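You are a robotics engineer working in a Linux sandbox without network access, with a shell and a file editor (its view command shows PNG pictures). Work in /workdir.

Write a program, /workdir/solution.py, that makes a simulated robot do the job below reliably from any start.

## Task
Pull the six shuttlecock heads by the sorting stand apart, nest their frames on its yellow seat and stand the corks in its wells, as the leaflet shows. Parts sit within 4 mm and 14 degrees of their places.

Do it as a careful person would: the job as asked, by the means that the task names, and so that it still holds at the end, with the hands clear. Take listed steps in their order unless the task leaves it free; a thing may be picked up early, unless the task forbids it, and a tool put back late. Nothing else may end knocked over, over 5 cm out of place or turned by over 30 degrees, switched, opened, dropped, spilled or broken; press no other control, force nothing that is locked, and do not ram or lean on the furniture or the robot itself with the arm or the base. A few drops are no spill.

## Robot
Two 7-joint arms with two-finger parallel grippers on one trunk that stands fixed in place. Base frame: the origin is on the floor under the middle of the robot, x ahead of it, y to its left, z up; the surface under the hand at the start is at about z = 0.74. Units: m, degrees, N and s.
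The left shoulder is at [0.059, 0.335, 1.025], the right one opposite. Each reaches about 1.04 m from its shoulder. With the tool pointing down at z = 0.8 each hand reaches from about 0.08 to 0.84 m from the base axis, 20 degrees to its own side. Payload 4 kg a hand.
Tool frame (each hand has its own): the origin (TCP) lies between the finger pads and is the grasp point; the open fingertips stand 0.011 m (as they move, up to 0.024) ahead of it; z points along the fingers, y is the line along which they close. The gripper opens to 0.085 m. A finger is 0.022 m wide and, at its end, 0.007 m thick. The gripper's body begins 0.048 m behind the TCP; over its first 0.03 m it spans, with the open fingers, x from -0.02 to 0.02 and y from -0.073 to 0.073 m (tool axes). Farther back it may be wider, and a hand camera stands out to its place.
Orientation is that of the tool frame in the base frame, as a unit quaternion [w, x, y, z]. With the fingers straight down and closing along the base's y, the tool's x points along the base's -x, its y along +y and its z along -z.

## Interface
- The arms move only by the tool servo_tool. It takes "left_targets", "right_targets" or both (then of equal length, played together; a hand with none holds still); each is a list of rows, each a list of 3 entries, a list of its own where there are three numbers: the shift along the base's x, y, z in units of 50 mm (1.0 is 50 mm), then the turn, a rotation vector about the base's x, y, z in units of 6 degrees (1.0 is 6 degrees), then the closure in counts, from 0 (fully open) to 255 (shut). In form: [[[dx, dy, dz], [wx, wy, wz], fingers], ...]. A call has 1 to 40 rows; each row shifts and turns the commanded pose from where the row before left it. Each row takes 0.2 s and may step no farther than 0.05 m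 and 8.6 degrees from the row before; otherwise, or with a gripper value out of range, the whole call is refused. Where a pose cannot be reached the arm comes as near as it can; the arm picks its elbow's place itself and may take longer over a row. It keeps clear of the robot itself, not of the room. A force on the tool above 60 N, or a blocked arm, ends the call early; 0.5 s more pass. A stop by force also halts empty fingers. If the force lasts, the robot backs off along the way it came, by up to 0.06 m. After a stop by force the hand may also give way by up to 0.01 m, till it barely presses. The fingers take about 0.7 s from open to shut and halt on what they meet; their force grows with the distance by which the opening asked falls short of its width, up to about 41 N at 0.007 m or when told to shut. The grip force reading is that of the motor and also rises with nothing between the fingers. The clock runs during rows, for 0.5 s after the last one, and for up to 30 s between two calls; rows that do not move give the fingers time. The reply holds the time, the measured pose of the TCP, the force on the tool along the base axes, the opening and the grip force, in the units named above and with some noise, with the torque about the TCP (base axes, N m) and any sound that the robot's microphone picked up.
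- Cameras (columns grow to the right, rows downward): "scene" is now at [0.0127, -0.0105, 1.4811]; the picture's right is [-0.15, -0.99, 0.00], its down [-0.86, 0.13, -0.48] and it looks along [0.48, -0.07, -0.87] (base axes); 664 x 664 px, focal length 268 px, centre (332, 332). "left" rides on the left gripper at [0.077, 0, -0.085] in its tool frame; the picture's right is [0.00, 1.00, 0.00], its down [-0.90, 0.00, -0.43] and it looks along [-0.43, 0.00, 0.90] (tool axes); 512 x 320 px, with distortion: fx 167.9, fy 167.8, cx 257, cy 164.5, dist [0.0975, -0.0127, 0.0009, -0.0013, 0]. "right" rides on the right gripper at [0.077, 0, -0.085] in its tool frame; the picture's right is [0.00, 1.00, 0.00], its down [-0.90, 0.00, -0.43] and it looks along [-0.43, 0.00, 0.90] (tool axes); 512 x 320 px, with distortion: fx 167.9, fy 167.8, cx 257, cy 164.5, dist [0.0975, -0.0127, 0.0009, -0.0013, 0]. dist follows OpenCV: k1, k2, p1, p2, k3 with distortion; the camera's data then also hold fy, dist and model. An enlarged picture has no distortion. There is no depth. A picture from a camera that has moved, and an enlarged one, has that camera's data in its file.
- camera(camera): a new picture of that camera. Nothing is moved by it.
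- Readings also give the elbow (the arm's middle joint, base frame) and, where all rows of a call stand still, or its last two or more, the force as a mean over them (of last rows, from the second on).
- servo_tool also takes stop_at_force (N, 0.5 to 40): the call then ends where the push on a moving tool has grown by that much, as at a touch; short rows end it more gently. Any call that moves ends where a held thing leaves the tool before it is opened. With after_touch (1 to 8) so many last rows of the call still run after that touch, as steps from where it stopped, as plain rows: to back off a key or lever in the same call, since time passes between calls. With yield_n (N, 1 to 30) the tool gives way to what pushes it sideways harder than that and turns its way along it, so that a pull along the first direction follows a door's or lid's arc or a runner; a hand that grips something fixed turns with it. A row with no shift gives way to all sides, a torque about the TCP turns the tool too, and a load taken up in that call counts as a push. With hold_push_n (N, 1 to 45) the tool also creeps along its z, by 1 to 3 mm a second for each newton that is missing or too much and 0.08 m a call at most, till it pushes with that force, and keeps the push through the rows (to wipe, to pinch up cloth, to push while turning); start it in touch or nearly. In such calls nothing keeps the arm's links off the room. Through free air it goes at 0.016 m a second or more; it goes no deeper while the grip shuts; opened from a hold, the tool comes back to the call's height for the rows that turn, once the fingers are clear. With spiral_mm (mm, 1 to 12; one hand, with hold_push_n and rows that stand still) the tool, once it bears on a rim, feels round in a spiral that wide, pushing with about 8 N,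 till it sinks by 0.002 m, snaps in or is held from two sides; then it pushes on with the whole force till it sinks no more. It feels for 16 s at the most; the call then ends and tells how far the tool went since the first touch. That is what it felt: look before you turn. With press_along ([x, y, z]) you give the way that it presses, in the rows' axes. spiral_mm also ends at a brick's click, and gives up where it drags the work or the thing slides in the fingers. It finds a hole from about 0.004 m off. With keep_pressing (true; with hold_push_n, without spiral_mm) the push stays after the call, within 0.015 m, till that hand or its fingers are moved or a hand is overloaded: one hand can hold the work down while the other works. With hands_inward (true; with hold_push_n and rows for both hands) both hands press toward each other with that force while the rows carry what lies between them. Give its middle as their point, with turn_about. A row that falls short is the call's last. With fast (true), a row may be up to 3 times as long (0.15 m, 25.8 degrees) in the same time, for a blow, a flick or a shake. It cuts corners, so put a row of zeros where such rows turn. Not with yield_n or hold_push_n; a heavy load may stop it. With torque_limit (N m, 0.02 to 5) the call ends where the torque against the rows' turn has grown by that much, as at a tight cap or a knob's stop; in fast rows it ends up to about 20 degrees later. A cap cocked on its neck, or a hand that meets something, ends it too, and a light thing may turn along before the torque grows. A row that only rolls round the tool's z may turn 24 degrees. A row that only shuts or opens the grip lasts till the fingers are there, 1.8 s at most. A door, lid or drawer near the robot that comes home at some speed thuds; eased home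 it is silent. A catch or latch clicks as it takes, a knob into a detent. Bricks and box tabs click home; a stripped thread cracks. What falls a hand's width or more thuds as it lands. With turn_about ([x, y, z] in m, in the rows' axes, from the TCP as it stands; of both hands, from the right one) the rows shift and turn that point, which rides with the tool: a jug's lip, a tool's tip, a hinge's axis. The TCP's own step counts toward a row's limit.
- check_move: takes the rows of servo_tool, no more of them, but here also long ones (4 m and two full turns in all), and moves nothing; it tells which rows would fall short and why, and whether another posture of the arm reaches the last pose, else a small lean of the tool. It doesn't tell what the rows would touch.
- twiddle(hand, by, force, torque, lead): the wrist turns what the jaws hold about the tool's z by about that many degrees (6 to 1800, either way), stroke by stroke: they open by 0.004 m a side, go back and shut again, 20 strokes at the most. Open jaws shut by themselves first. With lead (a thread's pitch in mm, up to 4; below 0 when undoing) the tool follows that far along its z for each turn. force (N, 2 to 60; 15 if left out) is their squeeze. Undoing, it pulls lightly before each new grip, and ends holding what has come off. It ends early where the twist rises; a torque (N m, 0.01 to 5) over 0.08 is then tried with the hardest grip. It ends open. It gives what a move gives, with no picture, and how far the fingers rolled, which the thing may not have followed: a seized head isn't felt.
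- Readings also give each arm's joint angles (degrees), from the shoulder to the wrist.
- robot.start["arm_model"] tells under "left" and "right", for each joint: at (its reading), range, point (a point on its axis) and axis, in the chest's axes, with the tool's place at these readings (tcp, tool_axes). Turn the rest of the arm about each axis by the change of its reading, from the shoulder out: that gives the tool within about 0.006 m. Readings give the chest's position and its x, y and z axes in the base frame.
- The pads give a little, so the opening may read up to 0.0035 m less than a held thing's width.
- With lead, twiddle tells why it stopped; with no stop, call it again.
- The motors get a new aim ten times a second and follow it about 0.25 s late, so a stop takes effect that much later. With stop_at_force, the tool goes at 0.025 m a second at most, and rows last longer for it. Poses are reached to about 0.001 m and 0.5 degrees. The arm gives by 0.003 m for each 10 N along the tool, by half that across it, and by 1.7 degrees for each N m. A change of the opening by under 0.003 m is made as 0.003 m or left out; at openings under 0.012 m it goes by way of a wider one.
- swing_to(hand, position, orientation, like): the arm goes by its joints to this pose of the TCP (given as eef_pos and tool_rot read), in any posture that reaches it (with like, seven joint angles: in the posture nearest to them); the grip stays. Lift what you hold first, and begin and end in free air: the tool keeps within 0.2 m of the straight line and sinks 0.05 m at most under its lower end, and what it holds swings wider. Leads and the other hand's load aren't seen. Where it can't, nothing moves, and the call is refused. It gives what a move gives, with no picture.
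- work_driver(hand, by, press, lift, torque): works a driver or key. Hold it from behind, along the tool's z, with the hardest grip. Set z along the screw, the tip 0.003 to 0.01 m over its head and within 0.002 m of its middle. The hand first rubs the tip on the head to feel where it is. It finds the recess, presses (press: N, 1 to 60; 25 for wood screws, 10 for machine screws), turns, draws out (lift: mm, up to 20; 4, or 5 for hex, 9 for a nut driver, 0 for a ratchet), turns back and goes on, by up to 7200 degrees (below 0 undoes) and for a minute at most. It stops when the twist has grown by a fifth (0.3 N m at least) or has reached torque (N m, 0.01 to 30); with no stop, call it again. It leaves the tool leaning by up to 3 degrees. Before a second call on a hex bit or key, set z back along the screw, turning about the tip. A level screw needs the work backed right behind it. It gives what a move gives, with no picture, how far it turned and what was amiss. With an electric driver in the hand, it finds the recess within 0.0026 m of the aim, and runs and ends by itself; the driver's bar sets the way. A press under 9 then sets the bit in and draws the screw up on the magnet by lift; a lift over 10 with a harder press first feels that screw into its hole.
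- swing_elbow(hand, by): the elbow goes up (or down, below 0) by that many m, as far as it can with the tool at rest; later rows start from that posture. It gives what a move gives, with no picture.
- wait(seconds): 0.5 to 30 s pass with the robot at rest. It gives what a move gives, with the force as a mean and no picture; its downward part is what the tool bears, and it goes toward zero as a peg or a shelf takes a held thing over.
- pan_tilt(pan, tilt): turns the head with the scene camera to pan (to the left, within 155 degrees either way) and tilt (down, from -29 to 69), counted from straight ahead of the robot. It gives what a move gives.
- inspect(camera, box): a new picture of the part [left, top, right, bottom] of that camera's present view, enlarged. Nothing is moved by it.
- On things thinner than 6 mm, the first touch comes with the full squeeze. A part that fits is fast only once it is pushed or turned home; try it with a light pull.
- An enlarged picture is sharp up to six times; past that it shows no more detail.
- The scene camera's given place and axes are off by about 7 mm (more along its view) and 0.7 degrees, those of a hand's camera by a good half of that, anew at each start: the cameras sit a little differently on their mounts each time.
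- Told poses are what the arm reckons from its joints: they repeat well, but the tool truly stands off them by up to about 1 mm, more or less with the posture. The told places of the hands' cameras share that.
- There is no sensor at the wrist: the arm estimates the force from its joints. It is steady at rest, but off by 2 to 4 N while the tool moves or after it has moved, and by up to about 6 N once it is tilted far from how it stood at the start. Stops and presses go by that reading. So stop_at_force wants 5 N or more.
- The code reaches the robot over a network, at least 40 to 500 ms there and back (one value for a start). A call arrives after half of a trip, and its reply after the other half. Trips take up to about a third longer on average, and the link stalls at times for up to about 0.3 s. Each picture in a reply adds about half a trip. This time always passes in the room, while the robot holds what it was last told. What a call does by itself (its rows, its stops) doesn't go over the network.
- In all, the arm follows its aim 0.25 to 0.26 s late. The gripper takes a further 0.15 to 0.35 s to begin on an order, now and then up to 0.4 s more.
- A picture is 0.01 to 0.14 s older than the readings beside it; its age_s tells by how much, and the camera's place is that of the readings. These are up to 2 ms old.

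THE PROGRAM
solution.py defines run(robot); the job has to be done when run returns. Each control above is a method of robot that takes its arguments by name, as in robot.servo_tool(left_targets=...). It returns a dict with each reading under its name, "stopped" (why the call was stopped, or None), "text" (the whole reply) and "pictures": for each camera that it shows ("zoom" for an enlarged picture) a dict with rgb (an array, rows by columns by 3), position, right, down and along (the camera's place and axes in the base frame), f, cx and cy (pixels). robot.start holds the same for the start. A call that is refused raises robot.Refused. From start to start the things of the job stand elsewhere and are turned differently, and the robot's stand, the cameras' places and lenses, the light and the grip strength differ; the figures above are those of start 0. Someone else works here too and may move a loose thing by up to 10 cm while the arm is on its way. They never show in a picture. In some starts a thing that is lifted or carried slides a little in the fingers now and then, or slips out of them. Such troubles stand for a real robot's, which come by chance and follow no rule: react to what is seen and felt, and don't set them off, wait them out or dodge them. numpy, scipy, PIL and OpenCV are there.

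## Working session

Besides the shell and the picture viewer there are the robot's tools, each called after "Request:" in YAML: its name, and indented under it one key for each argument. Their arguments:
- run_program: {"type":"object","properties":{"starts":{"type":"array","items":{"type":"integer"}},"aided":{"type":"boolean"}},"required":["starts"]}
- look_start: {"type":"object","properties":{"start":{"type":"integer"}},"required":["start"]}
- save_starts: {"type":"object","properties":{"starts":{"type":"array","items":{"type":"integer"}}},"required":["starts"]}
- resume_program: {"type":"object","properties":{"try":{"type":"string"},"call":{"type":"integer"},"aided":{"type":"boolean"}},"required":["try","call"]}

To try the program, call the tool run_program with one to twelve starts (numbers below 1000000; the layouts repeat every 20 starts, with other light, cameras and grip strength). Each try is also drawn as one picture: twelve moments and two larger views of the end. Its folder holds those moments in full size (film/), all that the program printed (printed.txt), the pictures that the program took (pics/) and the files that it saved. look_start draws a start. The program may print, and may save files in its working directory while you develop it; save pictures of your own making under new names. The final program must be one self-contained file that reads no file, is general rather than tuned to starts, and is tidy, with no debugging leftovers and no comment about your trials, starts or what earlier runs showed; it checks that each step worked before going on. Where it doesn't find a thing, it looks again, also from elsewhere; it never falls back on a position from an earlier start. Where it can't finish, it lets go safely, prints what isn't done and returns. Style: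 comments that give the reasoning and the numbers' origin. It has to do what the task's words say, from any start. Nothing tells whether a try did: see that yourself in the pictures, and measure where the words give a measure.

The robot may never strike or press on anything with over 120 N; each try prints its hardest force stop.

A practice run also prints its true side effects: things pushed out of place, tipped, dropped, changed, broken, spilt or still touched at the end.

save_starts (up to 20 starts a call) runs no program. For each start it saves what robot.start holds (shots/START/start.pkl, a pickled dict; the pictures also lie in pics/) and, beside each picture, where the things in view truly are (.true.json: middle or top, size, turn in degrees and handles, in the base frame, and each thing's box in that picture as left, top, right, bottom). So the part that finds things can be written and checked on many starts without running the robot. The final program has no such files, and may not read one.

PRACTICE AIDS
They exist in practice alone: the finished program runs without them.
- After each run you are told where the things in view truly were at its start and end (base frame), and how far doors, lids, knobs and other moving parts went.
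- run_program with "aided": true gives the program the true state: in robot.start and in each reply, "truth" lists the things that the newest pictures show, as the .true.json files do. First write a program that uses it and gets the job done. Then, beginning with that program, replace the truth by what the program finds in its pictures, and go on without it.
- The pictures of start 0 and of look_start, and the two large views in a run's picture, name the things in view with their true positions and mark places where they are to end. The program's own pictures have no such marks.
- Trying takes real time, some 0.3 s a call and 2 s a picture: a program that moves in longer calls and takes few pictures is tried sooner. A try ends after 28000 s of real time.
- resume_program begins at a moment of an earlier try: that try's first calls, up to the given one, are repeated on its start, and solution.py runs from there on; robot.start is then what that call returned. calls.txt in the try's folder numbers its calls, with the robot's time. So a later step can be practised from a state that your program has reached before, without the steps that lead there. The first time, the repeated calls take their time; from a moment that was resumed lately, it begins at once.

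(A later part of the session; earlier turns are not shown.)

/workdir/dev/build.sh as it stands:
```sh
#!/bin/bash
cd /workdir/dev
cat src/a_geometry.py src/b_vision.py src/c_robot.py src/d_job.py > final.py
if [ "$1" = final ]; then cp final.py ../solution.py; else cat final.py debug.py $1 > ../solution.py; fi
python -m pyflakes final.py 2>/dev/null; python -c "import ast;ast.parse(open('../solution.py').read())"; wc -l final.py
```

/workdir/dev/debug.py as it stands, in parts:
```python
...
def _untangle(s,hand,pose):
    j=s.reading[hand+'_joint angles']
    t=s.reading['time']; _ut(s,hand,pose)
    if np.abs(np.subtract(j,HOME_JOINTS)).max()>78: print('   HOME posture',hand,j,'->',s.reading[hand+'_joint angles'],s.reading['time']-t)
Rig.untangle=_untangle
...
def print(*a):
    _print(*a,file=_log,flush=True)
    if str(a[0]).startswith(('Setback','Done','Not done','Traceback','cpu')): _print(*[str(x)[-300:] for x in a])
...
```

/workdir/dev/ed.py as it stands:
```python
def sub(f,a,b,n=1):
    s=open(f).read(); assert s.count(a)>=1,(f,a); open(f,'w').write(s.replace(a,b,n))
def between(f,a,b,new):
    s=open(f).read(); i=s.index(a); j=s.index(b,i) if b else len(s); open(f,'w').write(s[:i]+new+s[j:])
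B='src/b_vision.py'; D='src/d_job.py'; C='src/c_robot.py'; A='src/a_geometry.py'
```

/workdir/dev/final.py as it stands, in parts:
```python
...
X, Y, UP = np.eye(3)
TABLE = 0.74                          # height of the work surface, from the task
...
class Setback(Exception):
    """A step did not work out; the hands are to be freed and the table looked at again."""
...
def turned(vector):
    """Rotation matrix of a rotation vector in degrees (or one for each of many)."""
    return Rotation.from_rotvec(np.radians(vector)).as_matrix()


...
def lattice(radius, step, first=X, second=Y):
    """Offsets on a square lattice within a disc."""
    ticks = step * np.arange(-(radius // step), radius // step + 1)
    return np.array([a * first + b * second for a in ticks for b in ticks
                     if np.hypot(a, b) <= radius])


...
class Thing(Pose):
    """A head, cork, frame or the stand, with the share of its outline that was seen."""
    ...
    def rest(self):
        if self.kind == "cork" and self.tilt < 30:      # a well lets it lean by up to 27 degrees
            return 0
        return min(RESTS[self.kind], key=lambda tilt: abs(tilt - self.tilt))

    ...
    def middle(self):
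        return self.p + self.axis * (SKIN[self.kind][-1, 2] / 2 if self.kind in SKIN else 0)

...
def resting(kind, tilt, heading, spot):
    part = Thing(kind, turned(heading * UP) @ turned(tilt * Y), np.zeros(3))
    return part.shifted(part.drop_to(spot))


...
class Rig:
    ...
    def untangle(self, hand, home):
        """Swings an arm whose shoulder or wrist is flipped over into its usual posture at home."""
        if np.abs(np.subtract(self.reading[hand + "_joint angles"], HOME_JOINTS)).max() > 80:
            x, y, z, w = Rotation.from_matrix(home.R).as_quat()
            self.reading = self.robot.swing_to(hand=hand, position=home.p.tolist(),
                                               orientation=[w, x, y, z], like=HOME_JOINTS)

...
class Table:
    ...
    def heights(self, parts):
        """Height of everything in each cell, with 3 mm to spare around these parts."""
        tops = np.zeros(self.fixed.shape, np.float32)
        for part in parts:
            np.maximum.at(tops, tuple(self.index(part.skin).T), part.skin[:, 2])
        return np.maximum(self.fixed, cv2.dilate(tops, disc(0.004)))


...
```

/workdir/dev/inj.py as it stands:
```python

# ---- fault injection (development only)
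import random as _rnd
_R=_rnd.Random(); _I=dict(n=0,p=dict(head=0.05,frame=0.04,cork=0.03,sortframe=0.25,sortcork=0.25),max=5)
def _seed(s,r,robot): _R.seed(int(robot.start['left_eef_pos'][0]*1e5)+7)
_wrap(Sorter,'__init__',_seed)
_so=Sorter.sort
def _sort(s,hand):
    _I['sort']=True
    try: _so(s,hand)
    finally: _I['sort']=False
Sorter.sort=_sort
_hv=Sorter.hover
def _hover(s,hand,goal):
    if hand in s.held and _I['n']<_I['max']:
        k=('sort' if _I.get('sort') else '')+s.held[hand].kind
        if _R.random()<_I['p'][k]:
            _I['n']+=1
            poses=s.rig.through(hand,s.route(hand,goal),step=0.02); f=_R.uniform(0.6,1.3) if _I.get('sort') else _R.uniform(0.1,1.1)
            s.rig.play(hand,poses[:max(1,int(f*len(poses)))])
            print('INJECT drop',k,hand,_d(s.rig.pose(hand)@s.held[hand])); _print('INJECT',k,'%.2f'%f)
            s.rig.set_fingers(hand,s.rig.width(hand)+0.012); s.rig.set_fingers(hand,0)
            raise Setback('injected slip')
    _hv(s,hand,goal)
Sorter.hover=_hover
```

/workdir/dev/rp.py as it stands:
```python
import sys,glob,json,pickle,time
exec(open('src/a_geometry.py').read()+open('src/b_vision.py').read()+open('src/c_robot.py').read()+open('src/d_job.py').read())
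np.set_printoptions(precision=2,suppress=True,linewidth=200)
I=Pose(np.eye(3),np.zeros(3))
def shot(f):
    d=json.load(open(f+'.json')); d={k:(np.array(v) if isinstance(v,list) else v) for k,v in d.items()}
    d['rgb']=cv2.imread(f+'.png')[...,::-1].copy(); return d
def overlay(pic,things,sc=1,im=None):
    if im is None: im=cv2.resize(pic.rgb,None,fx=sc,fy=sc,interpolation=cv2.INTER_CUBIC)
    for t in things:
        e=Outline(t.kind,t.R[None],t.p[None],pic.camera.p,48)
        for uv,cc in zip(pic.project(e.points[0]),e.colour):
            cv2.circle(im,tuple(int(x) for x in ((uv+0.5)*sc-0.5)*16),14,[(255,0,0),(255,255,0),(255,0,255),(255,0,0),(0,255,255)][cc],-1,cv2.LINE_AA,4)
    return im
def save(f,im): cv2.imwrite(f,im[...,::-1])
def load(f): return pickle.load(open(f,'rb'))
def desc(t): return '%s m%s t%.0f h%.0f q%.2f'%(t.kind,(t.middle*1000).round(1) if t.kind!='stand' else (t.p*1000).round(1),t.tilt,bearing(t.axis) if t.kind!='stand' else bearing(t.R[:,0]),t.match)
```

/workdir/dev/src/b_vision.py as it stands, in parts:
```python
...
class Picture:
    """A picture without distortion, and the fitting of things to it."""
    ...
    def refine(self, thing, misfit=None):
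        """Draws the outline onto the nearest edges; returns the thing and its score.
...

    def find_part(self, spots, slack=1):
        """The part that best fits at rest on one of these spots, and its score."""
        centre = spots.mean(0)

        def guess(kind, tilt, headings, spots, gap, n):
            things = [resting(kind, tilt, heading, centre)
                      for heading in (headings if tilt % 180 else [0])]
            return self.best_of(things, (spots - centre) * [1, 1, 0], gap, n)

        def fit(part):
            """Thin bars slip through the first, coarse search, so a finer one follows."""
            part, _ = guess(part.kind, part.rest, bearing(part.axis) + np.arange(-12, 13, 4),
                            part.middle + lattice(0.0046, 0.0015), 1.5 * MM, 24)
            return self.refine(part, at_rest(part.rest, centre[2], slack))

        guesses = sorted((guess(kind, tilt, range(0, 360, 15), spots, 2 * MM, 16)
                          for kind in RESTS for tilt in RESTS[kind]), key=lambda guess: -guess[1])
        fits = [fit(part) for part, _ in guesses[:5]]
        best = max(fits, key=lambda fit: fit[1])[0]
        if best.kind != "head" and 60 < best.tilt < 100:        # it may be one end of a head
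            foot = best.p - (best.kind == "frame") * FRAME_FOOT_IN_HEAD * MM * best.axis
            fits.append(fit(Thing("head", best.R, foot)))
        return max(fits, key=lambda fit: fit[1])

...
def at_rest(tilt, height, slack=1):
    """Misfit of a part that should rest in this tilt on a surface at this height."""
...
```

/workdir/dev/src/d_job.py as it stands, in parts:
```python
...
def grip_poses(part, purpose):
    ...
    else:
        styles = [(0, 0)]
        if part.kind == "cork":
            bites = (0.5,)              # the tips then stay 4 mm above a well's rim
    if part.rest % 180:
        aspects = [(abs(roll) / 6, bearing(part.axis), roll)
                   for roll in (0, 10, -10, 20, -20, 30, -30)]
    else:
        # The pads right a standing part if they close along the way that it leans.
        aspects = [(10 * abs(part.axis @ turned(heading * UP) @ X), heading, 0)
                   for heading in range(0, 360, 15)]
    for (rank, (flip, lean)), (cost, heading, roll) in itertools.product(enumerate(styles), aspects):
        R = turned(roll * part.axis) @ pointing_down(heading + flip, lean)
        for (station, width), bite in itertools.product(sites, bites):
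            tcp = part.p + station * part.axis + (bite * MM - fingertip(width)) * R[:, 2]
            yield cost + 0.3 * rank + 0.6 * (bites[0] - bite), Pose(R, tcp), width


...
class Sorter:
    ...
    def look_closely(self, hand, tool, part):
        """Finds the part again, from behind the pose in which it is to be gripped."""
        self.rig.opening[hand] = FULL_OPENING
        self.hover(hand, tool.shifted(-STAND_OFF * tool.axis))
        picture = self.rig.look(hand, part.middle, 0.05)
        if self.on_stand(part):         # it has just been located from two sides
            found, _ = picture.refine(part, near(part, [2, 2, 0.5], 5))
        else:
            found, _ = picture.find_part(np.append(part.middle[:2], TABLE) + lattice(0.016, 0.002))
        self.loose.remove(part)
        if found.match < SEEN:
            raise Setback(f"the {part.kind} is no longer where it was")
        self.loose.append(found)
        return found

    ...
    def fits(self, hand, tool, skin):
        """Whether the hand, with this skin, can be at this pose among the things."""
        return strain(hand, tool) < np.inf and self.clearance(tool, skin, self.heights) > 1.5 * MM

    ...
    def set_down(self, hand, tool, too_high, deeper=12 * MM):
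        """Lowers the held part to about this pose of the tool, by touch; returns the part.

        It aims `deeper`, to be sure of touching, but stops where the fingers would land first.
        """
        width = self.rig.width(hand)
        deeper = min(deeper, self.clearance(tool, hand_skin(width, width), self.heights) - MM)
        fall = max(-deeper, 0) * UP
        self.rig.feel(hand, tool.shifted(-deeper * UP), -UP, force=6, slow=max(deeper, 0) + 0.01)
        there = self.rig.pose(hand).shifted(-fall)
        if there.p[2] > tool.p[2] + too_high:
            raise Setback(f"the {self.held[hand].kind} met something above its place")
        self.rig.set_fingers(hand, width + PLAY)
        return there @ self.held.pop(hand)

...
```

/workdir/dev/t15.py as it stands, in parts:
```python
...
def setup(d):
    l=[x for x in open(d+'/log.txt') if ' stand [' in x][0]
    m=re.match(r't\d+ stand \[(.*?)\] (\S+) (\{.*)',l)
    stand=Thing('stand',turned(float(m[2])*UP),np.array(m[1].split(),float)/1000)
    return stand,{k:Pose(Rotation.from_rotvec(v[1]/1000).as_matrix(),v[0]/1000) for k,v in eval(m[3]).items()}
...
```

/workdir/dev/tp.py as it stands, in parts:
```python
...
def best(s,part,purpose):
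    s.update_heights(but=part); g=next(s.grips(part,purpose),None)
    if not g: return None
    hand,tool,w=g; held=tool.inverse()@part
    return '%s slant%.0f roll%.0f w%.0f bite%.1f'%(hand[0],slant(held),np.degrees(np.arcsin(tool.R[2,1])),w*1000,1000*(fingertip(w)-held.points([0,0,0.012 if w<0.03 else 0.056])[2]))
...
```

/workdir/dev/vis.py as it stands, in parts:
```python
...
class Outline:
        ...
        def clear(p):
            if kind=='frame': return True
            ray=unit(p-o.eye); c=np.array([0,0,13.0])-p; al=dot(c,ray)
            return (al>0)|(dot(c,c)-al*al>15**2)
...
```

```bash
cd /workdir/dev; f() { sed 's/ c0:0...//g; s/ f0:0...//g; s/sC0[^ ]*//g; s/  */ /g; s/J\[.*//' | cut -c1-190; }; grep -B4 -A4 "fingers missed" ../runs/022_start7/log.txt | f; echo; grep -h -B3 -A3 "no longer" ../runs/022_start{9,17}/log.txt | f; echo; grep -h -B3 -A3 "lost its" ../runs/022_start12/log.txt | f; echo; grep -h "STAND \['" ../runs/022_start*/log.txt | cut -c1-110
```

```text
 NOT CONFIRMED 2C0.73/23/1.0 #38
 STAND ['cork m[ 445.9 -141.2 761.7] t23 h7 q0.75 TRUE e[ 0.9 -0.2 0.7] dt2'] 6 5 ['2C0.73/23/1.0']
 SEARCHED 0 0
 close left cork m[ 444.8 -142.7 761.3] t22 h2 q0.96 d [-1.2 -1.5 -0.4] 2 TRUE e[-0.2 -1.7 0.3] dt1
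Setback: the fingers missed the cork.
t1108 SURVEY 31 nested 6 wells 5 sF0.85(-0.01) 
 NOT CONFIRMED 2C0.76/28/0.7 #39
 STAND ['cork m[ 446.7 -140.2 761.2] t28 h-25 q0.78 TRUE e[1.7 0.8 0.2] dt1'] 6 5 ['2C0.76/28/0.7']
 SEARCHED 0 0
 close right cork m[ 446.9 -140.4 761. ] t28 h-30 q0.94 d [ 0.2 -0.2 -0.2] 2 TRUE e[ 1.9 0.6 -0. ] dt1
Setback: the fingers missed the cork.
t1152 SURVEY 32 nested 6 wells 5 sF0.85(-0.00) 
 NOT CONFIRMED 2C0.78/34/1.7 #40
 STAND ['cork m[ 446.8 -139.2 761.9] t32 h-43 q0.81 TRUE e[0.8 0.8 0.9] dt1'] 6 5 ['2C0.78/34/1.7']
 SEARCHED 0 0

Setback: injected slip.
t807 SURVEY 21 f76:0.55 nested 5 wells 0 sF0.88(-0.01)
 close left frame m[564.8 66.3 755.3] t77 h-175 q0.74 d [-1.3 -1.8 -0.1] 1 TRUE e[-1.2 -0.7 0.3] dt1
Setback: the frame is no longer where it was.
t832 SURVEY 22 f76:0.55 nested 5 wells 0 sF0.88(0.01)
 close left frame m[564.7 66.2 755.3] t77 h-175 q0.76 d [-1.5 -1.8 -0.1] 1 TRUE e[-1.3 -0.8 0.3] dt1
 close left frame m[565.6 66.8 755.6] t76 h-174 q0.65 d [0.9 0.5 0.3] 2 TRUE e[-0.4 -0.2 0.6] dt-0
--
Setback: injected slip.
 HOME posture left [30.3, 27.6, 79.4, 95.2, -27.7, 80.7, 31.4] -> [30.3, 27.6, 79.4, 95.2, -27.7, 80.7, 31.4] 0.0
t814 SURVEY 20 f76:0.67 nested 3 wells 0 sF0.89(0.01)
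Setback: the frame is no longer where it was.
 HOME posture left [30.6, 27.8, 80.2, 95.5, -27.9, 80.7, 32.1] -> [-20.8, 13.6, 1.8, 93.8, -0.5, 72.4, 1.3] 4.399999999999977
t829 SURVEY 21 f76:0.67 nested 3 wells 0 sF0.89(0.00)
 close left frame m[502.6 70.5 755.6] t76 h136 q0.67 d [2.3 0.6 0.2] 1 TRUE e[-0.4 0.5 0.6] dt-0

 take right lean 34 roll 0 w 0.0255 
 exam right frame d [-1. -0.9 0.1] ang 0.0 q0.66 TRUE e[-0.7 0.9 1.6] dt-0 #30 
 right stop: stopped in row 18 (right hand): the held thing left the tool; the commanded pose is now the measured one [] left [-0.1 0.3 -1.6] F [-2.3, 3.2, 0.7]
Setback: the right hand lost its part.
t858 SURVEY 22 f76:0.64 nested 5 wells 0 sF0.86(0.03)
 close left cork m[450.6 -94.6 752.9] t62 h-6 q0.49 d [11.8 1.8 -2.6] 15 TRUE!! e[37.6 21.4 1.9] dt62
 close left frame m[440.1 -97.2 755.7] t78 h-11 q0.68 d [-10.5 -2.6 2.8] 16 TRUE e[ 1.1 -0.2 0.7] dt1

  STAND ['cork m[ 518.3 -164.4  759.4] t3 h114 q0.82 TRUE e[0.3 0.6 0.4] dt3'] 6 2 ['2C0.05/5/3.6']
  STAND ['cork m[ 600.2 -144.6  768.5] t115 h164 q0.95 TRUE!! e[ 0.2 -0.6  1.5] dt7'] 0 1 ['2F0.06(0.09)', '2C
  STAND ['cork m[591.6 -95.4 765.4] t80 h23 q0.99 TRUE e[ 0.6  0.6 -0.6] dt4'] 6 0 ['2C0.16/9/0.8']
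  STAND ['frame m[489.5  -5.1 764.6] t77 h-11 q0.52 TRUE e[ 0.5 -0.1  1.6] dt1'] 3 0 ['2F0.17(0.06)']
  STAND ['cork m[ 445.9 -141.2  761.7] t23 h7 q0.75 TRUE e[ 0.9 -0.2  0.7] dt2'] 6 5 ['2C0.73/23/1.0']
  STAND ['cork m[ 446.7 -140.2  761.2] t28 h-25 q0.78 TRUE e[1.7 0.8 0.2] dt1'] 6 5 ['2C0.76/28/0.7']
  STAND ['cork m[ 446.8 -139.2  761.9] t32 h-43 q0.81 TRUE e[0.8 0.8 0.9] dt1'] 6 5 ['2C0.78/34/1.7']
```

```bash
cd /workdir/dev; python - <<'EOF'
exec(open('ed.py').read())
sub(A,'''        if self.kind == "cork" and self.tilt < 30:      # a well lets it lean by up to 27 degrees
            return 0
''','')
sub(D,'''        # The pads right a standing part if they close along the way that it leans.
        aspects = [(10 * abs(part.axis @ turned(heading * UP) @ X), heading, 0)
''','''        # A standing part can be taken from any side, unless it leans.
        aspects = [(10 * abs(part.axis @ turned(heading * UP) @ Y), heading, 0)
''')
sub(C,'HOME_JOINTS)).max() > 80','HOME_JOINTS)).max() > 100')
sub('debug.py',".max()>78: print",".max()>95: print")
sub(B,'''    def find_part(self, spots, slack=1):
        """The part that best fits at rest on one of these spots, and its score."""''','''    def find_part(self, spots, slack=1, expected=()):
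        """The part that best fits at rest on one of these spots, and its score."""''')
sub(B,'''        fits = [fit(part) for part, _ in guesses[:5]]
''','''        fits = [fit(part) for part, _ in guesses[:5]] + [fit(part) for part in expected]
''')
sub(D,'''            found, _ = picture.find_part(np.append(part.middle[:2], TABLE) + lattice(0.016, 0.002))
''','''            spots = np.append(part.middle[:2], TABLE) + lattice(0.016, 0.002)
            found, _ = picture.find_part(spots, expected=[part])
''')
sub(D,'''            raise Setback(f"the {self.held[hand].kind} met something above its place")
''','''            # Whatever it is, the next place is to be clear of it.
            self.heights = np.maximum(self.heights, self.table.heights([there @ self.held[hand]]))
            raise Setback(f"the {self.held[hand].kind} met something above its place")
''')
EOF
./build.sh inj.py; python t13.py 2>&1 | tail -3
```

```text
1666 final.py
382 bad 2 min match [0.48 0.57 0.76] t 0.25159605151832476
('../runs/017_start17/pics/025_zoom', 'head m[ 452.2 -309.   755.8] t82 h54 q0.00', 'cork m[ 444.9 -323.8  753. ] t84 h54 q0.99')
('../runs/017_start17/pics/025_zoom', 'head m[ 452.2 -309.   755.8] t82 h54 q0.00', 'cork m[ 444.9 -323.8  753. ] t84 h54 q0.99')
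```

```bash
cd /workdir/dev; cat t13.py | head -30; cat > t19.py <<'EOF'
exec(open('t15.py').read().split("if __name__")[0])
d='../runs/017_start17'; stand,corr=setup(d); p=Picture(shot(d+'/pics/025_zoom'),corr['right'] if 0 else corr['scene']); print(p.camera.p,p.f)
h=resting('head',82,54,np.array([0.4522,-0.309,TABLE])); 
for cam in corr:
    p=Picture(shot(d+'/pics/025_zoom'),corr[cam]); r,s=p.refine(h,at_rest(82,TABLE)); c,sc=p.find_part(np.append(h.middle[:2],TABLE)+lattice(0.016,0.002)); print(cam,desc(r),s,desc(c),sc)
save('m.png',overlay(p,[r],1))
EOF
python t19.py
```

```text
import os; os.environ['OMP_NUM_THREADS']='1'; os.environ['OPENBLAS_NUM_THREADS']='1'
exec(open('tp.py').read().split("if __name__")[0]); cv2.setNumThreads(1)
from multiprocessing import Pool
def one(d):
    run,n=re.search(r'(\d+)_start(\d+)',d).groups(); s=setup(run,int(n)); out=[]; rng=np.random.default_rng(int(n))
    zs=[z[:-5] for z in sorted(glob.glob(d+'/pics/*_zoom.json'))][6:13]
    for z in zs:
        j=json.load(open(z+'.json'))
        if j['position'][2]<1.4:
            break
        pic=Picture(shot(z),s.rig.correction['scene'])
        if j['f']<1000: continue
        for h in s.loose:
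            if pic.shows(h.middle+lattice(0.051,0.05)).all():
                for k in range(2):
                    c=np.append(h.middle[:2]+rng.uniform(-0.002,0.002,2),TABLE); t=time.process_time()
                    p,sc=pic.find_part(c+lattice(0.025,0.004))
                    out.append((p.kind=='head' and np.linalg.norm(p.middle-h.middle)<0.006 and angle_between(p.axis,h.axis)<8,p.match,time.process_time()-t,z,desc(h),desc(p)))
    return out
if __name__=='__main__':
    ds=sorted(glob.glob('../runs/01[67]_start*'))+['../runs/015_start%d'%i for i in (1,2,3,5)]
    with Pool(2) as p: r=sum(p.map(one,ds,1),[])
    print(len(r),'bad',sum(not x[0] for x in r),'min match',np.percentile([x[1] for x in r if x[0]],[0,5,50]),'t',np.mean([x[2] for x in r]))
    for x in r:
        if not x[0]: print(x[3:])
[ 0.01 -0.    1.49] 1606.6
scene head m[ 453.9 -308.5  756.3] t83 h57 q0.41 25.78413600173144 head m[ 454.9 -309.2  755.8] t82 h55 q0.76 179.15361335718697
left head m[ 453.6 -304.6  756.2] t83 h55 q0.74 169.80180980975203 head m[ 453.6 -304.6  756.2] t83 h55 q0.74 170.49162965858056
right head m[ 453.2 -308.7  756. ] t82 h60 q0.17 -79.37933360144235 head m[ 460.2 -309.1  756.1] t83 h55 q0.75 175.0185395426537
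```

View /workdir/dev/m.png

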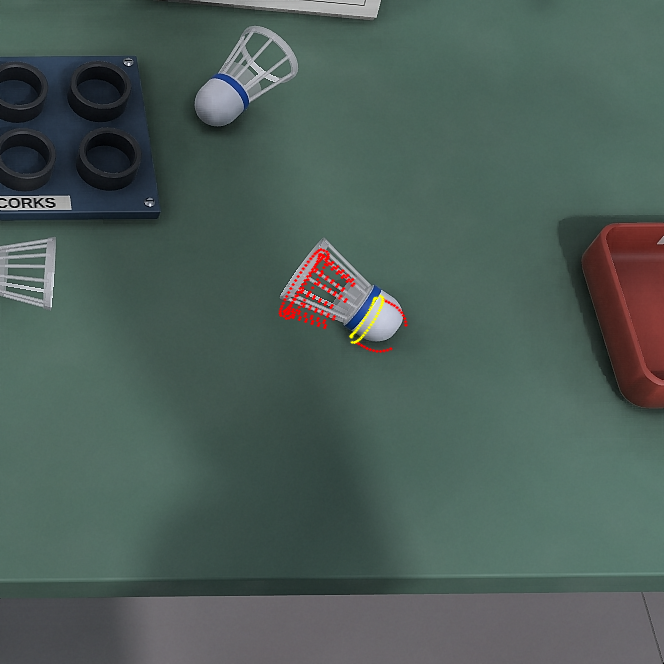

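```bash
cd /workdir/dev; cat > t19.py <<'EOF'
exec(open('t15.py').read().split("if __name__")[0])
d='../runs/017_start17'; stand,corr=setup(d); p=Picture(shot(d+'/pics/025_zoom'),corr['scene'])
rng=np.random.default_rng(0); R=Picture.refine; log=[]
def ref(s,t,m=None):
    r=R(s,t,m); log.append('%s q%.2f -> %s %.0f'%(desc(t)[:-6],t.match,desc(r[0]),r[1])); return r
Picture.refine=ref
for k in range(12):
    log.clear(); c=np.append([0.4522,-0.309]+rng.uniform(-0.002,0.002,2),TABLE); r,s=p.find_part(c+lattice(0.025,0.004)); print(r.kind,end=' ')
    if r.kind!='head': print(); print('\n'.join(log)); break
EOF
python t19.py
```

```text
cork 
head m[ 455.2 -309.9  755.8] t82 h49 q0.83 -> head m[ 455.9 -310.1  755.8] t81 h53 q0.47 53
cork m[ 444.7 -324.4  753.1] t90 h53 q0.99 -> cork m[ 444.9 -323.8  753. ] t84 h54 q0.99 59
cork m[ 444.7 -322.9  753. ] t79 h53 q0.99 -> cork m[ 444.9 -323.8  753. ] t83 h54 q0.99 59
cork m[ 448.7 -319.4  753. ] t62 h71 q0.48 -> cork m[ 449.8 -319.1  753. ] t63 h73 q0.35 0
frame m[ 463.2 -304.4  755.6] t76 h49 q0.42 -> frame m[ 462.4 -305.1  755.4] t77 h56 q0.27 -34
head m[ 455.1 -309.8  755.8] t82 h50 q0.84 -> head m[ 455.9 -310.1  755.8] t81 h53 q0.47 53
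```

```bash
cd /workdir/dev; python - <<'EOF'
exec(open('ed.py').read())
sub(B,'''            fits.append(fit(Thing("head", best.R, foot)))
''','''            head = Thing("head", best.R, foot)
            fits += [fit(head), self.refine(head, at_rest(head.rest, centre[2], slack))]
''')
EOF
./build.sh inj.py; python t13.py 2>&1 | tail -3
```

```text
1667 final.py
382 bad 0 min match [0.48 0.57 0.76] t 0.2495210449188482
```

Request:
run_program:
  starts: [14,1,22,43,66,88,110,135]
  aided: true

```text
start 14: the program ran to its end; ended at 1469 s after 734 calls; force stops 0; side effects: none; picture: runs/023_start14/film.png
truly, at the start (base frame, m): used cork middle [0.57, 0.093, 0.753], turned -45.0 degrees; used frame middle [0.589, 0.075, 0.757], turned -45.0 degrees; used cork middle [0.453, 0.099, 0.753], turned 74.0 degrees; used frame middle [0.46, 0.124, 0.757], turned 74.0 degrees; used cork middle [0.467, 0.006, 0.753], turned -43.0 degrees; used frame middle [0.486, -0.012, 0.757], turned -43.0 degrees; used cork middle [0.512, -0.107, 0.753], turned -109.0 degrees; used frame middle [0.504, -0.132, 0.757], turned -109.0 degrees; used cork middle [0.494, -0.246, 0.753], turned 85.0 degrees; used frame middle [0.497, -0.22, 0.757], turned 85.0 degrees; used cork middle [0.6, -0.295, 0.753], turned -56.0 degrees; used frame middle [0.615, -0.316, 0.757], turned -56.0 degrees; setting cone middle [0.525, 0.325, 0.775], turned 90.0 degrees; setting cone middle [0.6, 0.325, 0.775], turned 90.0 degrees; setting cone middle [0.525, 0.4, 0.775], turned 90.0 degrees; red speed band middle [0.435, 0.384, 0.759], turned 90.0 degrees
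truly, at the end (base frame, m): used cork middle [0.643, -0.143, 0.759], turned -169.0 degrees; used frame middle [0.62, -0.028, 0.81], turned -64.0 degrees; used cork middle [0.596, -0.094, 0.759], turned -103.0 degrees; used frame middle [0.62, -0.028, 0.781], turned -100.0 degrees; used cork middle [0.644, -0.095, 0.759], turned 54.0 degrees; used frame middle [0.62, -0.027, 0.791], turned -131.0 degrees; used cork middle [0.596, -0.143, 0.759], turned 89.0 degrees; used frame middle [0.62, -0.028, 0.771], turned 102.0 degrees; used cork middle [0.644, -0.19, 0.759], turned 91.0 degrees; used frame middle [0.62, -0.028, 0.801], turned -41.0 degrees; used cork middle [0.597, -0.19, 0.76], turned 70.0 degrees; used frame middle [0.62, -0.028, 0.821], turned 101.0 degrees; red thumb nut middle [0.54, -0.65, 0.864], turned -90.0 degrees; green speed band middle [0.435, 0.48, 0.759], turned 90.0 degrees; blue speed band middle [0.435, 0.432, 0.759], turned 90.0 degrees; red speed band middle [0.435, 0.384, 0.759], turned 90.0 degrees
INJECT cork 0.33
Setback: injected slip.
INJECT sortframe 0.63
Setback: injected slip.
INJECT frame 0.91
Setback: injected slip.
INJECT sortframe 1.06
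Setback: injected slip.
INJECT sortcork 0.99
Setback: injected slip.
Done: six frames are nested on the seat, and a cork stands in each well.
cpu 121

start 1: the program ran to its end; ended at 1637 s after 761 calls; force stops 0; side effects: none; picture: runs/023_start1/film.png
truly, at the start (base frame, m): used cork middle [0.457, 0.207, 0.753], turned -36.0 degrees; used frame middle [0.478, 0.192, 0.757], turned -36.0 degrees; used cork middle [0.39, -0.004, 0.753], turned 92.0 degrees; used frame middle [0.389, 0.022, 0.757], turned 92.0 degrees; used cork middle [0.316, 0.113, 0.753], turned -102.0 degrees; used frame middle [0.311, 0.087, 0.757], turned -102.0 degrees; used cork middle [0.343, -0.053, 0.753], turned -86.0 degrees; used frame middle [0.344, -0.079, 0.757], turned -86.0 degrees; used cork middle [0.285, -0.222, 0.753], turned 47.0 degrees; used frame middle [0.303, -0.202, 0.757], turned 47.0 degrees; used cork middle [0.485, -0.181, 0.753], turned -74.0 degrees; used frame middle [0.492, -0.206, 0.757], turned -74.0 degrees; leaflet middle [0.686, -0.047, 0.873], turned -73.0 degrees; setting cone middle [0.45, 0.375, 0.775], turned 90.0 degrees; setting cone middle [0.52, 0.415, 0.775], turned 90.0 degrees; setting cone middle [0.375, 0.375, 0.775], turned 90.0 degrees
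truly, at the end (base frame, m): used cork middle [0.494, -0.093, 0.759], turned -169.0 degrees; used frame middle [0.47, 0.022, 0.771], turned -56.0 degrees; used cork middle [0.446, -0.141, 0.759], turned -114.0 degrees; used frame middle [0.47, 0.022, 0.79], turned -58.0 degrees; used cork middle [0.446, -0.092, 0.759], turned 170.0 degrees; used frame middle [0.47, 0.022, 0.8], turned 97.0 degrees; used cork middle [0.494, -0.141, 0.759], turned 79.0 degrees; used frame middle [0.47, 0.021, 0.821], turned -174.0 degrees; used cork middle [0.494, -0.045, 0.759], turned 56.0 degrees; used frame middle [0.47, 0.022, 0.781], turned -49.0 degrees; used cork middle [0.445, -0.045, 0.759], turned 155.0 degrees; used frame middle [0.47, 0.021, 0.81], turned 102.0 degrees; red thumb nut middle [0.39, -0.6, 0.864], turned -90.0 degrees; setting cone middle [0.45, 0.45, 0.775], turned 90.0 degrees; setting cone middle [0.375, 0.45, 0.775], turned 90.0 degrees; drive wheel middle [0.39, -0.659, 0.814], turned -90.0 degrees
INJECT head 1.08
Setback: injected slip.
INJECT sortframe 0.72
Setback: injected slip.
INJECT sortframe 0.92
Setback: injected slip.
INJECT sortframe 1.01
Setback: injected slip.
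INJECT sortcork 1.08
Setback: injected slip.
Setback: the fingers missed the head.
Done: six frames are nested on the seat, and a cork stands in each well.
cpu 172

start 22: the program ran to its end; ended at 1181 s after 586 calls; force stops 0; side effects: none; picture: runs/023_start22/film.png
truly, at the start (base frame, m): used cork middle [0.543, 0.141, 0.753], turned -73.0 degrees; used frame middle [0.55, 0.116, 0.757], turned -73.0 degrees; used cork middle [0.47, 0.022, 0.753], turned 77.0 degrees; used frame middle [0.476, 0.048, 0.757], turned 77.0 degrees; used cork middle [0.393, -0.078, 0.753], turned -46.0 degrees; used frame middle [0.411, -0.097, 0.757], turned -46.0 degrees; used cork middle [0.457, -0.163, 0.753], turned -110.0 degrees; used frame middle [0.448, -0.187, 0.757], turned -110.0 degrees; used cork middle [0.367, -0.269, 0.753], turned 87.0 degrees; used frame middle [0.368, -0.243, 0.757], turned 87.0 degrees; used cork middle [0.439, -0.301, 0.753], turned -34.0 degrees; used frame middle [0.46, -0.316, 0.757], turned -34.0 degrees; leaflet middle [0.795, 0.023, 0.873], turned -103.0 degrees; setting cone middle [0.55, 0.325, 0.775], turned 90.0 degrees; setting cone middle [0.475, 0.325, 0.775], turned 90.0 degrees; setting cone middle [0.62, 0.365, 0.775], turned 90.0 degrees
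truly, at the end (base frame, m): used cork middle [0.546, -0.191, 0.759], turned -90.0 degrees; used frame middle [0.57, -0.028, 0.811], turned -99.0 degrees; used cork middle [0.594, -0.094, 0.76], turned -57.0 degrees; used frame middle [0.57, -0.028, 0.822], turned -24.0 degrees; used cork middle [0.594, -0.19, 0.76], turned 110.0 degrees; used frame middle [0.57, -0.028, 0.791], turned 103.0 degrees; used cork middle [0.546, -0.094, 0.759], turned -175.0 degrees; used frame middle [0.57, -0.028, 0.781], turned 102.0 degrees; used cork middle [0.546, -0.143, 0.759], turned -94.0 degrees; used frame middle [0.57, -0.028, 0.771], turned -101.0 degrees; used cork middle [0.594, -0.143, 0.759], turned 109.0 degrees; used frame middle [0.57, -0.028, 0.801], turned 121.0 degrees; red thumb nut middle [0.49, -0.65, 0.864], turned -90.0 degrees; green speed band middle [0.385, 0.48, 0.759], turned 90.0 degrees; blue speed band middle [0.385, 0.432, 0.759], turned 90.0 degrees; setting cone middle [0.475, 0.4, 0.775], turned 90.0 degrees
INJECT cork 0.23
Setback: injected slip.
INJECT head 0.58
Setback: injected slip.
INJECT head 0.42
Setback: injected slip.
INJECT sortframe 1.19
Setback: injected slip.
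INJECT sortframe 0.65
Setback: injected slip.
Done: six frames are nested on the seat, and a cork stands in each well.
cpu 46

start 43: the program ran to its end; ended at 1596 s after 783 calls; force stops 0; side effects: none; picture: runs/023_start43/film.png
truly, at the start (base frame, m): used cork middle [0.5, 0.093, 0.753], turned -14.0 degrees; used frame middle [0.525, 0.086, 0.757], turned -14.0 degrees; used cork middle [0.424, 0.188, 0.753], turned 56.0 degrees; used frame middle [0.438, 0.209, 0.757], turned 56.0 degrees; used cork middle [0.257, 0.034, 0.753], turned -61.0 degrees; used frame middle [0.269, 0.011, 0.757], turned -61.0 degrees; used cork middle [0.35, -0.017, 0.753], turned -97.0 degrees; used frame middle [0.346, -0.043, 0.757], turned -97.0 degrees; used cork middle [0.345, -0.178, 0.753], turned 62.0 degrees; used frame middle [0.357, -0.155, 0.757], turned 62.0 degrees; used cork middle [0.484, -0.228, 0.753], turned -33.0 degrees; used frame middle [0.506, -0.242, 0.757], turned -33.0 degrees; leaflet middle [0.731, -0.001, 0.873], turned -102.0 degrees; setting cone middle [0.375, 0.375, 0.775], turned 90.0 degrees; setting cone middle [0.45, 0.375, 0.775], turned 90.0 degrees; setting cone middle [0.52, 0.415, 0.775], turned 90.0 degrees
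truly, at the end (base frame, m): used cork middle [0.494, -0.045, 0.76], turned -176.0 degrees; used frame middle [0.47, 0.022, 0.771], turned 82.0 degrees; used cork middle [0.446, -0.141, 0.759], turned -50.0 degrees; used frame middle [0.47, 0.023, 0.821], turned -135.0 degrees; used cork middle [0.446, -0.045, 0.759], turned 7.0 degrees; used frame middle [0.469, 0.022, 0.801], turned 149.0 degrees; used cork middle [0.494, -0.092, 0.759], turned 160.0 degrees; used frame middle [0.469, 0.022, 0.791], turned -81.0 degrees; used cork middle [0.494, -0.141, 0.759], turned 90.0 degrees; used frame middle [0.47, 0.022, 0.781], turned -120.0 degrees; used cork middle [0.445, -0.093, 0.759], turned 170.0 degrees; used frame middle [0.47, 0.022, 0.81], turned 127.0 degrees; red thumb nut middle [0.39, -0.6, 0.864], turned -90.0 degrees; setting cone middle [0.45, 0.45, 0.775], turned 90.0 degrees; setting cone middle [0.375, 0.45, 0.775], turned 90.0 degrees; drive wheel middle [0.39, -0.659, 0.814], turned -90.0 degrees
INJECT cork 0.69
Setback: injected slip.
INJECT frame 0.98
Setback: injected slip.
INJECT frame 0.46
Setback: injected slip.
INJECT frame 0.62
Setback: injected slip.
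INJECT sortframe 1.12
Setback: injected slip.
Done: six frames are nested on the seat, and a cork stands in each well.
cpu 205

start 66: the program ran to its end; ended at 1116 s after 579 calls; force stops 0; side effects: none; picture: runs/023_start66/film.png
truly, at the start (base frame, m): used cork middle [0.468, 0.11, 0.753], turned -82.0 degrees; used frame middle [0.472, 0.085, 0.757], turned -82.0 degrees; used cork middle [0.362, 0.107, 0.753], turned 38.0 degrees; used frame middle [0.382, 0.123, 0.757], turned 38.0 degrees; used cork middle [0.315, 0.033, 0.753], turned -105.0 degrees; used frame middle [0.308, 0.008, 0.757], turned -105.0 degrees; used cork middle [0.308, -0.127, 0.753], turned -138.0 degrees; used frame middle [0.288, -0.144, 0.757], turned -138.0 degrees; used cork middle [0.33, -0.247, 0.753], turned 40.0 degrees; used frame middle [0.35, -0.231, 0.757], turned 40.0 degrees; used cork middle [0.579, -0.225, 0.753], turned -25.0 degrees; used frame middle [0.602, -0.236, 0.757], turned -25.0 degrees; setting cone middle [0.45, 0.325, 0.775], turned 90.0 degrees; leaflet middle [0.706, 0.025, 0.873], turned -94.0 degrees; setting cone middle [0.375, 0.325, 0.775], turned 90.0 degrees; setting cone middle [0.52, 0.365, 0.775], turned 90.0 degrees
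truly, at the end (base frame, m): used cork middle [0.494, -0.094, 0.76], turned 146.0 degrees; used frame middle [0.47, -0.027, 0.81], turned 101.0 degrees; used cork middle [0.446, -0.19, 0.759], turned -79.0 degrees; used frame middle [0.47, -0.027, 0.791], turned 101.0 degrees; used cork middle [0.494, -0.143, 0.759], turned -170.0 degrees; used frame middle [0.47, -0.027, 0.821], turned 100.0 degrees; used cork middle [0.446, -0.095, 0.759], turned -89.0 degrees; used frame middle [0.47, -0.027, 0.781], turned -101.0 degrees; used cork middle [0.494, -0.19, 0.759], turned 168.0 degrees; used frame middle [0.47, -0.027, 0.771], turned -101.0 degrees; used cork middle [0.446, -0.143, 0.759], turned 148.0 degrees; used frame middle [0.47, -0.028, 0.801], turned -101.0 degrees; red thumb nut middle [0.39, -0.65, 0.864], turned -90.0 degrees; setting cone middle [0.45, 0.4, 0.775], turned 90.0 degrees; setting cone middle [0.375, 0.4, 0.775], turned 90.0 degrees; scrap tray middle [0.34, -0.51, 0.755], turned -90.0 degrees
INJECT sortcork 0.74
Setback: injected slip.
Setback: there is no place for the cork.
INJECT sortcork 1.07
Setback: injected slip.
Done: six frames are nested on the seat, and a cork stands in each well.
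cpu 70

start 88: the program ran to its end; ended at 1524 s after 801 calls; force stops 0; side effects: none; picture: runs/023_start88/film.png
truly, at the start (base frame, m): used cork middle [0.417, 0.301, 0.753], turned -30.0 degrees; used frame middle [0.439, 0.288, 0.757], turned -30.0 degrees; used cork middle [0.433, 0.181, 0.753], turned 44.0 degrees; used frame middle [0.452, 0.199, 0.757], turned 44.0 degrees; used cork middle [0.384, 0.029, 0.753], turned -101.0 degrees; used frame middle [0.379, 0.004, 0.757], turned -101.0 degrees; used cork middle [0.307, 0.001, 0.753], turned -109.0 degrees; used frame middle [0.299, -0.023, 0.757], turned -109.0 degrees; used cork middle [0.346, -0.198, 0.753], turned 69.0 degrees; used frame middle [0.355, -0.174, 0.757], turned 69.0 degrees; used cork middle [0.443, -0.176, 0.753], turned -35.0 degrees; used frame middle [0.464, -0.191, 0.757], turned -35.0 degrees; setting cone middle [0.45, 0.475, 0.775], turned 90.0 degrees; setting cone middle [0.52, 0.515, 0.775], turned 90.0 degrees; setting cone middle [0.375, 0.475, 0.775], turned 90.0 degrees; setting cone middle [0.45, 0.55, 0.775], turned 90.0 degrees
truly, at the end (base frame, m): used cork middle [0.446, 0.055, 0.759], turned -96.0 degrees; used frame middle [0.469, 0.122, 0.8], turned -162.0 degrees; used cork middle [0.494, 0.007, 0.759], turned -158.0 degrees; used frame middle [0.469, 0.122, 0.79], turned -67.0 degrees; used cork middle [0.494, -0.041, 0.759], turned -169.0 degrees; used frame middle [0.47, 0.122, 0.781], turned 15.0 degrees; used cork middle [0.446, -0.041, 0.759], turned 90.0 degrees; used frame middle [0.47, 0.122, 0.771], turned 98.0 degrees; used cork middle [0.494, 0.055, 0.759], turned 62.0 degrees; used frame middle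 [0.47, 0.122, 0.811], turned -102.0 degrees; used cork middle [0.446, 0.008, 0.759], turned 79.0 degrees; used frame middle [0.425, 0.18, 0.76], turned 171.0 degrees; red thumb nut middle [0.39, -0.5, 0.864], turned -90.0 degrees; wheel guard middle [0.39, -0.6, 0.86], turned -90.0 degrees; drive wheel middle [0.39, -0.559, 0.814], turned -90.0 degrees; setting cone middle [0.45, 0.475, 0.775], turned 90.0 degrees
INJECT head 1.04
Setback: injected slip.
INJECT cork 0.65
Setback: injected slip.
INJECT cork 0.63
Setback: injected slip.
INJECT sortframe 0.74
Setback: injected slip.
INJECT sortframe 0.82
Setback: injected slip.
Not done: 1 of the frames are not nested, and 0 of the wells are empty.
cpu 152

start 110: the program ran to its end; ended at 1391 s after 818 calls; force stops 0; side effects: none; picture: runs/023_start110/film.png
truly, at the start (base frame, m): used cork middle [0.63, 0.235, 0.753], turned -53.0 degrees; used frame middle [0.646, 0.215, 0.757], turned -53.0 degrees; used cork middle [0.538, 0.25, 0.753], turned 44.0 degrees; used frame middle [0.556, 0.268, 0.757], turned 44.0 degrees; used cork middle [0.523, 0.027, 0.753], turned -55.0 degrees; used frame middle [0.538, 0.005, 0.757], turned -55.0 degrees; used cork middle [0.402, 0.036, 0.753], turned -70.0 degrees; used frame middle [0.411, 0.012, 0.757], turned -70.0 degrees; used cork middle [0.41, -0.091, 0.753], turned 52.0 degrees; used frame middle [0.426, -0.071, 0.757], turned 52.0 degrees; used cork middle [0.49, -0.154, 0.753], turned -48.0 degrees; used frame middle [0.508, -0.173, 0.757], turned -48.0 degrees; leaflet middle [0.834, -0.084, 0.873], turned -86.0 degrees; setting cone middle [0.525, 0.425, 0.775], turned 90.0 degrees; setting cone middle [0.6, 0.425, 0.775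], turned 90.0 degrees; red speed band middle [0.435, 0.484, 0.759], turned 90.0 degrees
truly, at the end (base frame, m): used cork middle [0.644, 0.005, 0.759], turned -155.0 degrees; used frame middle [0.62, 0.072, 0.822], turned 51.0 degrees; used cork middle [0.596, -0.043, 0.759], turned 33.0 degrees; used frame middle [0.62, 0.072, 0.791], turned -107.0 degrees; used cork middle [0.643, -0.043, 0.759], turned 169.0 degrees; used frame middle [0.62, 0.072, 0.801], turned 14.0 degrees; used cork middle [0.596, -0.09, 0.759], turned 78.0 degrees; used frame middle [0.62, 0.072, 0.781], turned -148.0 degrees; used cork middle [0.643, -0.091, 0.759], turned -159.0 degrees; used frame middle [0.62, 0.073, 0.811], turned -112.0 degrees; used cork middle [0.596, 0.005, 0.759], turned 164.0 degrees; used frame middle [0.62, 0.072, 0.771], turned -96.0 degrees; red thumb nut middle [0.54, -0.55, 0.864], turned -90.0 degrees; red speed band middle [0.435, 0.484, 0.759], turned 90.0 degrees; wheel guard middle [0.54, -0.65, 0.86], turned -90.0 degrees; blue speed band middle [0.435, 0.532, 0.759], turned 90.0 degrees
INJECT sortframe 0.78
Setback: injected slip.
Setback: the fingers missed the frame.
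INJECT frame 0.85
Setback: injected slip.
Setback: the left hand was stopped: stopped in row 5 (left hand): the held thing left the tool; the commanded pose is now the measured one.
INJECT sortframe 0.74
Setback: injected slip.
Setback: the fingers missed the frame.
Setback: the left hand was stopped: stopped in row 3 (left hand): the held thing left the tool; the commanded pose is now the measured one.
INJECT sortcork 0.75
Setback: injected slip.
Done: six frames are nested on the seat, and a cork stands in each well.
cpu 84

start 135: the program ran to its end; ended at 1500 s after 761 calls; force stops 0; side effects: none; picture: runs/023_start135/film.png
truly, at the start (base frame, m): used cork middle [0.581, 0.272, 0.753], turned -80.0 degrees; used frame middle [0.586, 0.247, 0.757], turned -80.0 degrees; used cork middle [0.397, 0.25, 0.753], turned 57.0 degrees; used frame middle [0.411, 0.272, 0.757], turned 57.0 degrees; used cork middle [0.451, 0.214, 0.753], turned -89.0 degrees; used frame middle [0.452, 0.188, 0.757], turned -89.0 degrees; used cork middle [0.473, 0.103, 0.753], turned -143.0 degrees; used frame middle [0.453, 0.087, 0.757], turned -143.0 degrees; used cork middle [0.516, -0.115, 0.753], turned 89.0 degrees; used frame middle [0.517, -0.089, 0.757], turned 89.0 degrees; used cork middle [0.59, -0.105, 0.753], turned -65.0 degrees; used frame middle [0.601, -0.129, 0.757], turned -65.0 degrees; setting cone middle [0.525, 0.525, 0.775], turned 90.0 degrees; setting cone middle [0.6, 0.525, 0.775], turned 90.0 degrees; red speed band middle [0.435, 0.584, 0.759], turned 90.0 degrees; setting cone middle [0.525, 0.6, 0.775], turned 90.0 degrees
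truly, at the end (base frame, m): used cork middle [0.596, 0.008, 0.759], turned -73.0 degrees; used frame middle [0.62, 0.172, 0.822], turned -36.0 degrees; used cork middle [0.644, 0.105, 0.759], turned 175.0 degrees; used frame middle [0.62, 0.172, 0.811], turned -118.0 degrees; used cork middle [0.644, 0.056, 0.759], turned -109.0 degrees; used frame middle [0.62, 0.171, 0.771], turned -73.0 degrees; used cork middle [0.644, 0.009, 0.759], turned -110.0 degrees; used frame middle [0.62, 0.171, 0.781], turned -175.0 degrees; used cork middle [0.595, 0.105, 0.759], turned 167.0 degrees; used frame middle [0.62, 0.171, 0.801], turned 58.0 degrees; used cork middle [0.596, 0.057, 0.759], turned 70.0 degrees; used frame middle [0.62, 0.171, 0.791], turned 35.0 degrees; red thumb nut middle [0.54, -0.45, 0.864], turned -90.0 degrees; wheel guard middle [0.54, -0.55, 0.86], turned -90.0 degrees; drive wheel middle [0.54, -0.509, 0.814], turned -90.0 degrees; drive wheel middle [0.54, -0.591, 0.814], turned -90.0 degrees
INJECT sortframe 0.89
Setback: injected slip.
INJECT sortframe 0.81
Setback: injected slip.
INJECT frame 1.06
Setback: injected slip.
INJECT sortframe 0.63
Setback: injected slip.
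Setback: the frame is no longer where it was.
Setback: the frame is no longer where it was.
Setback: the fingers missed the frame.
Done: six frames are nested on the seat, and a cork stands in each well.
cpu 100
```

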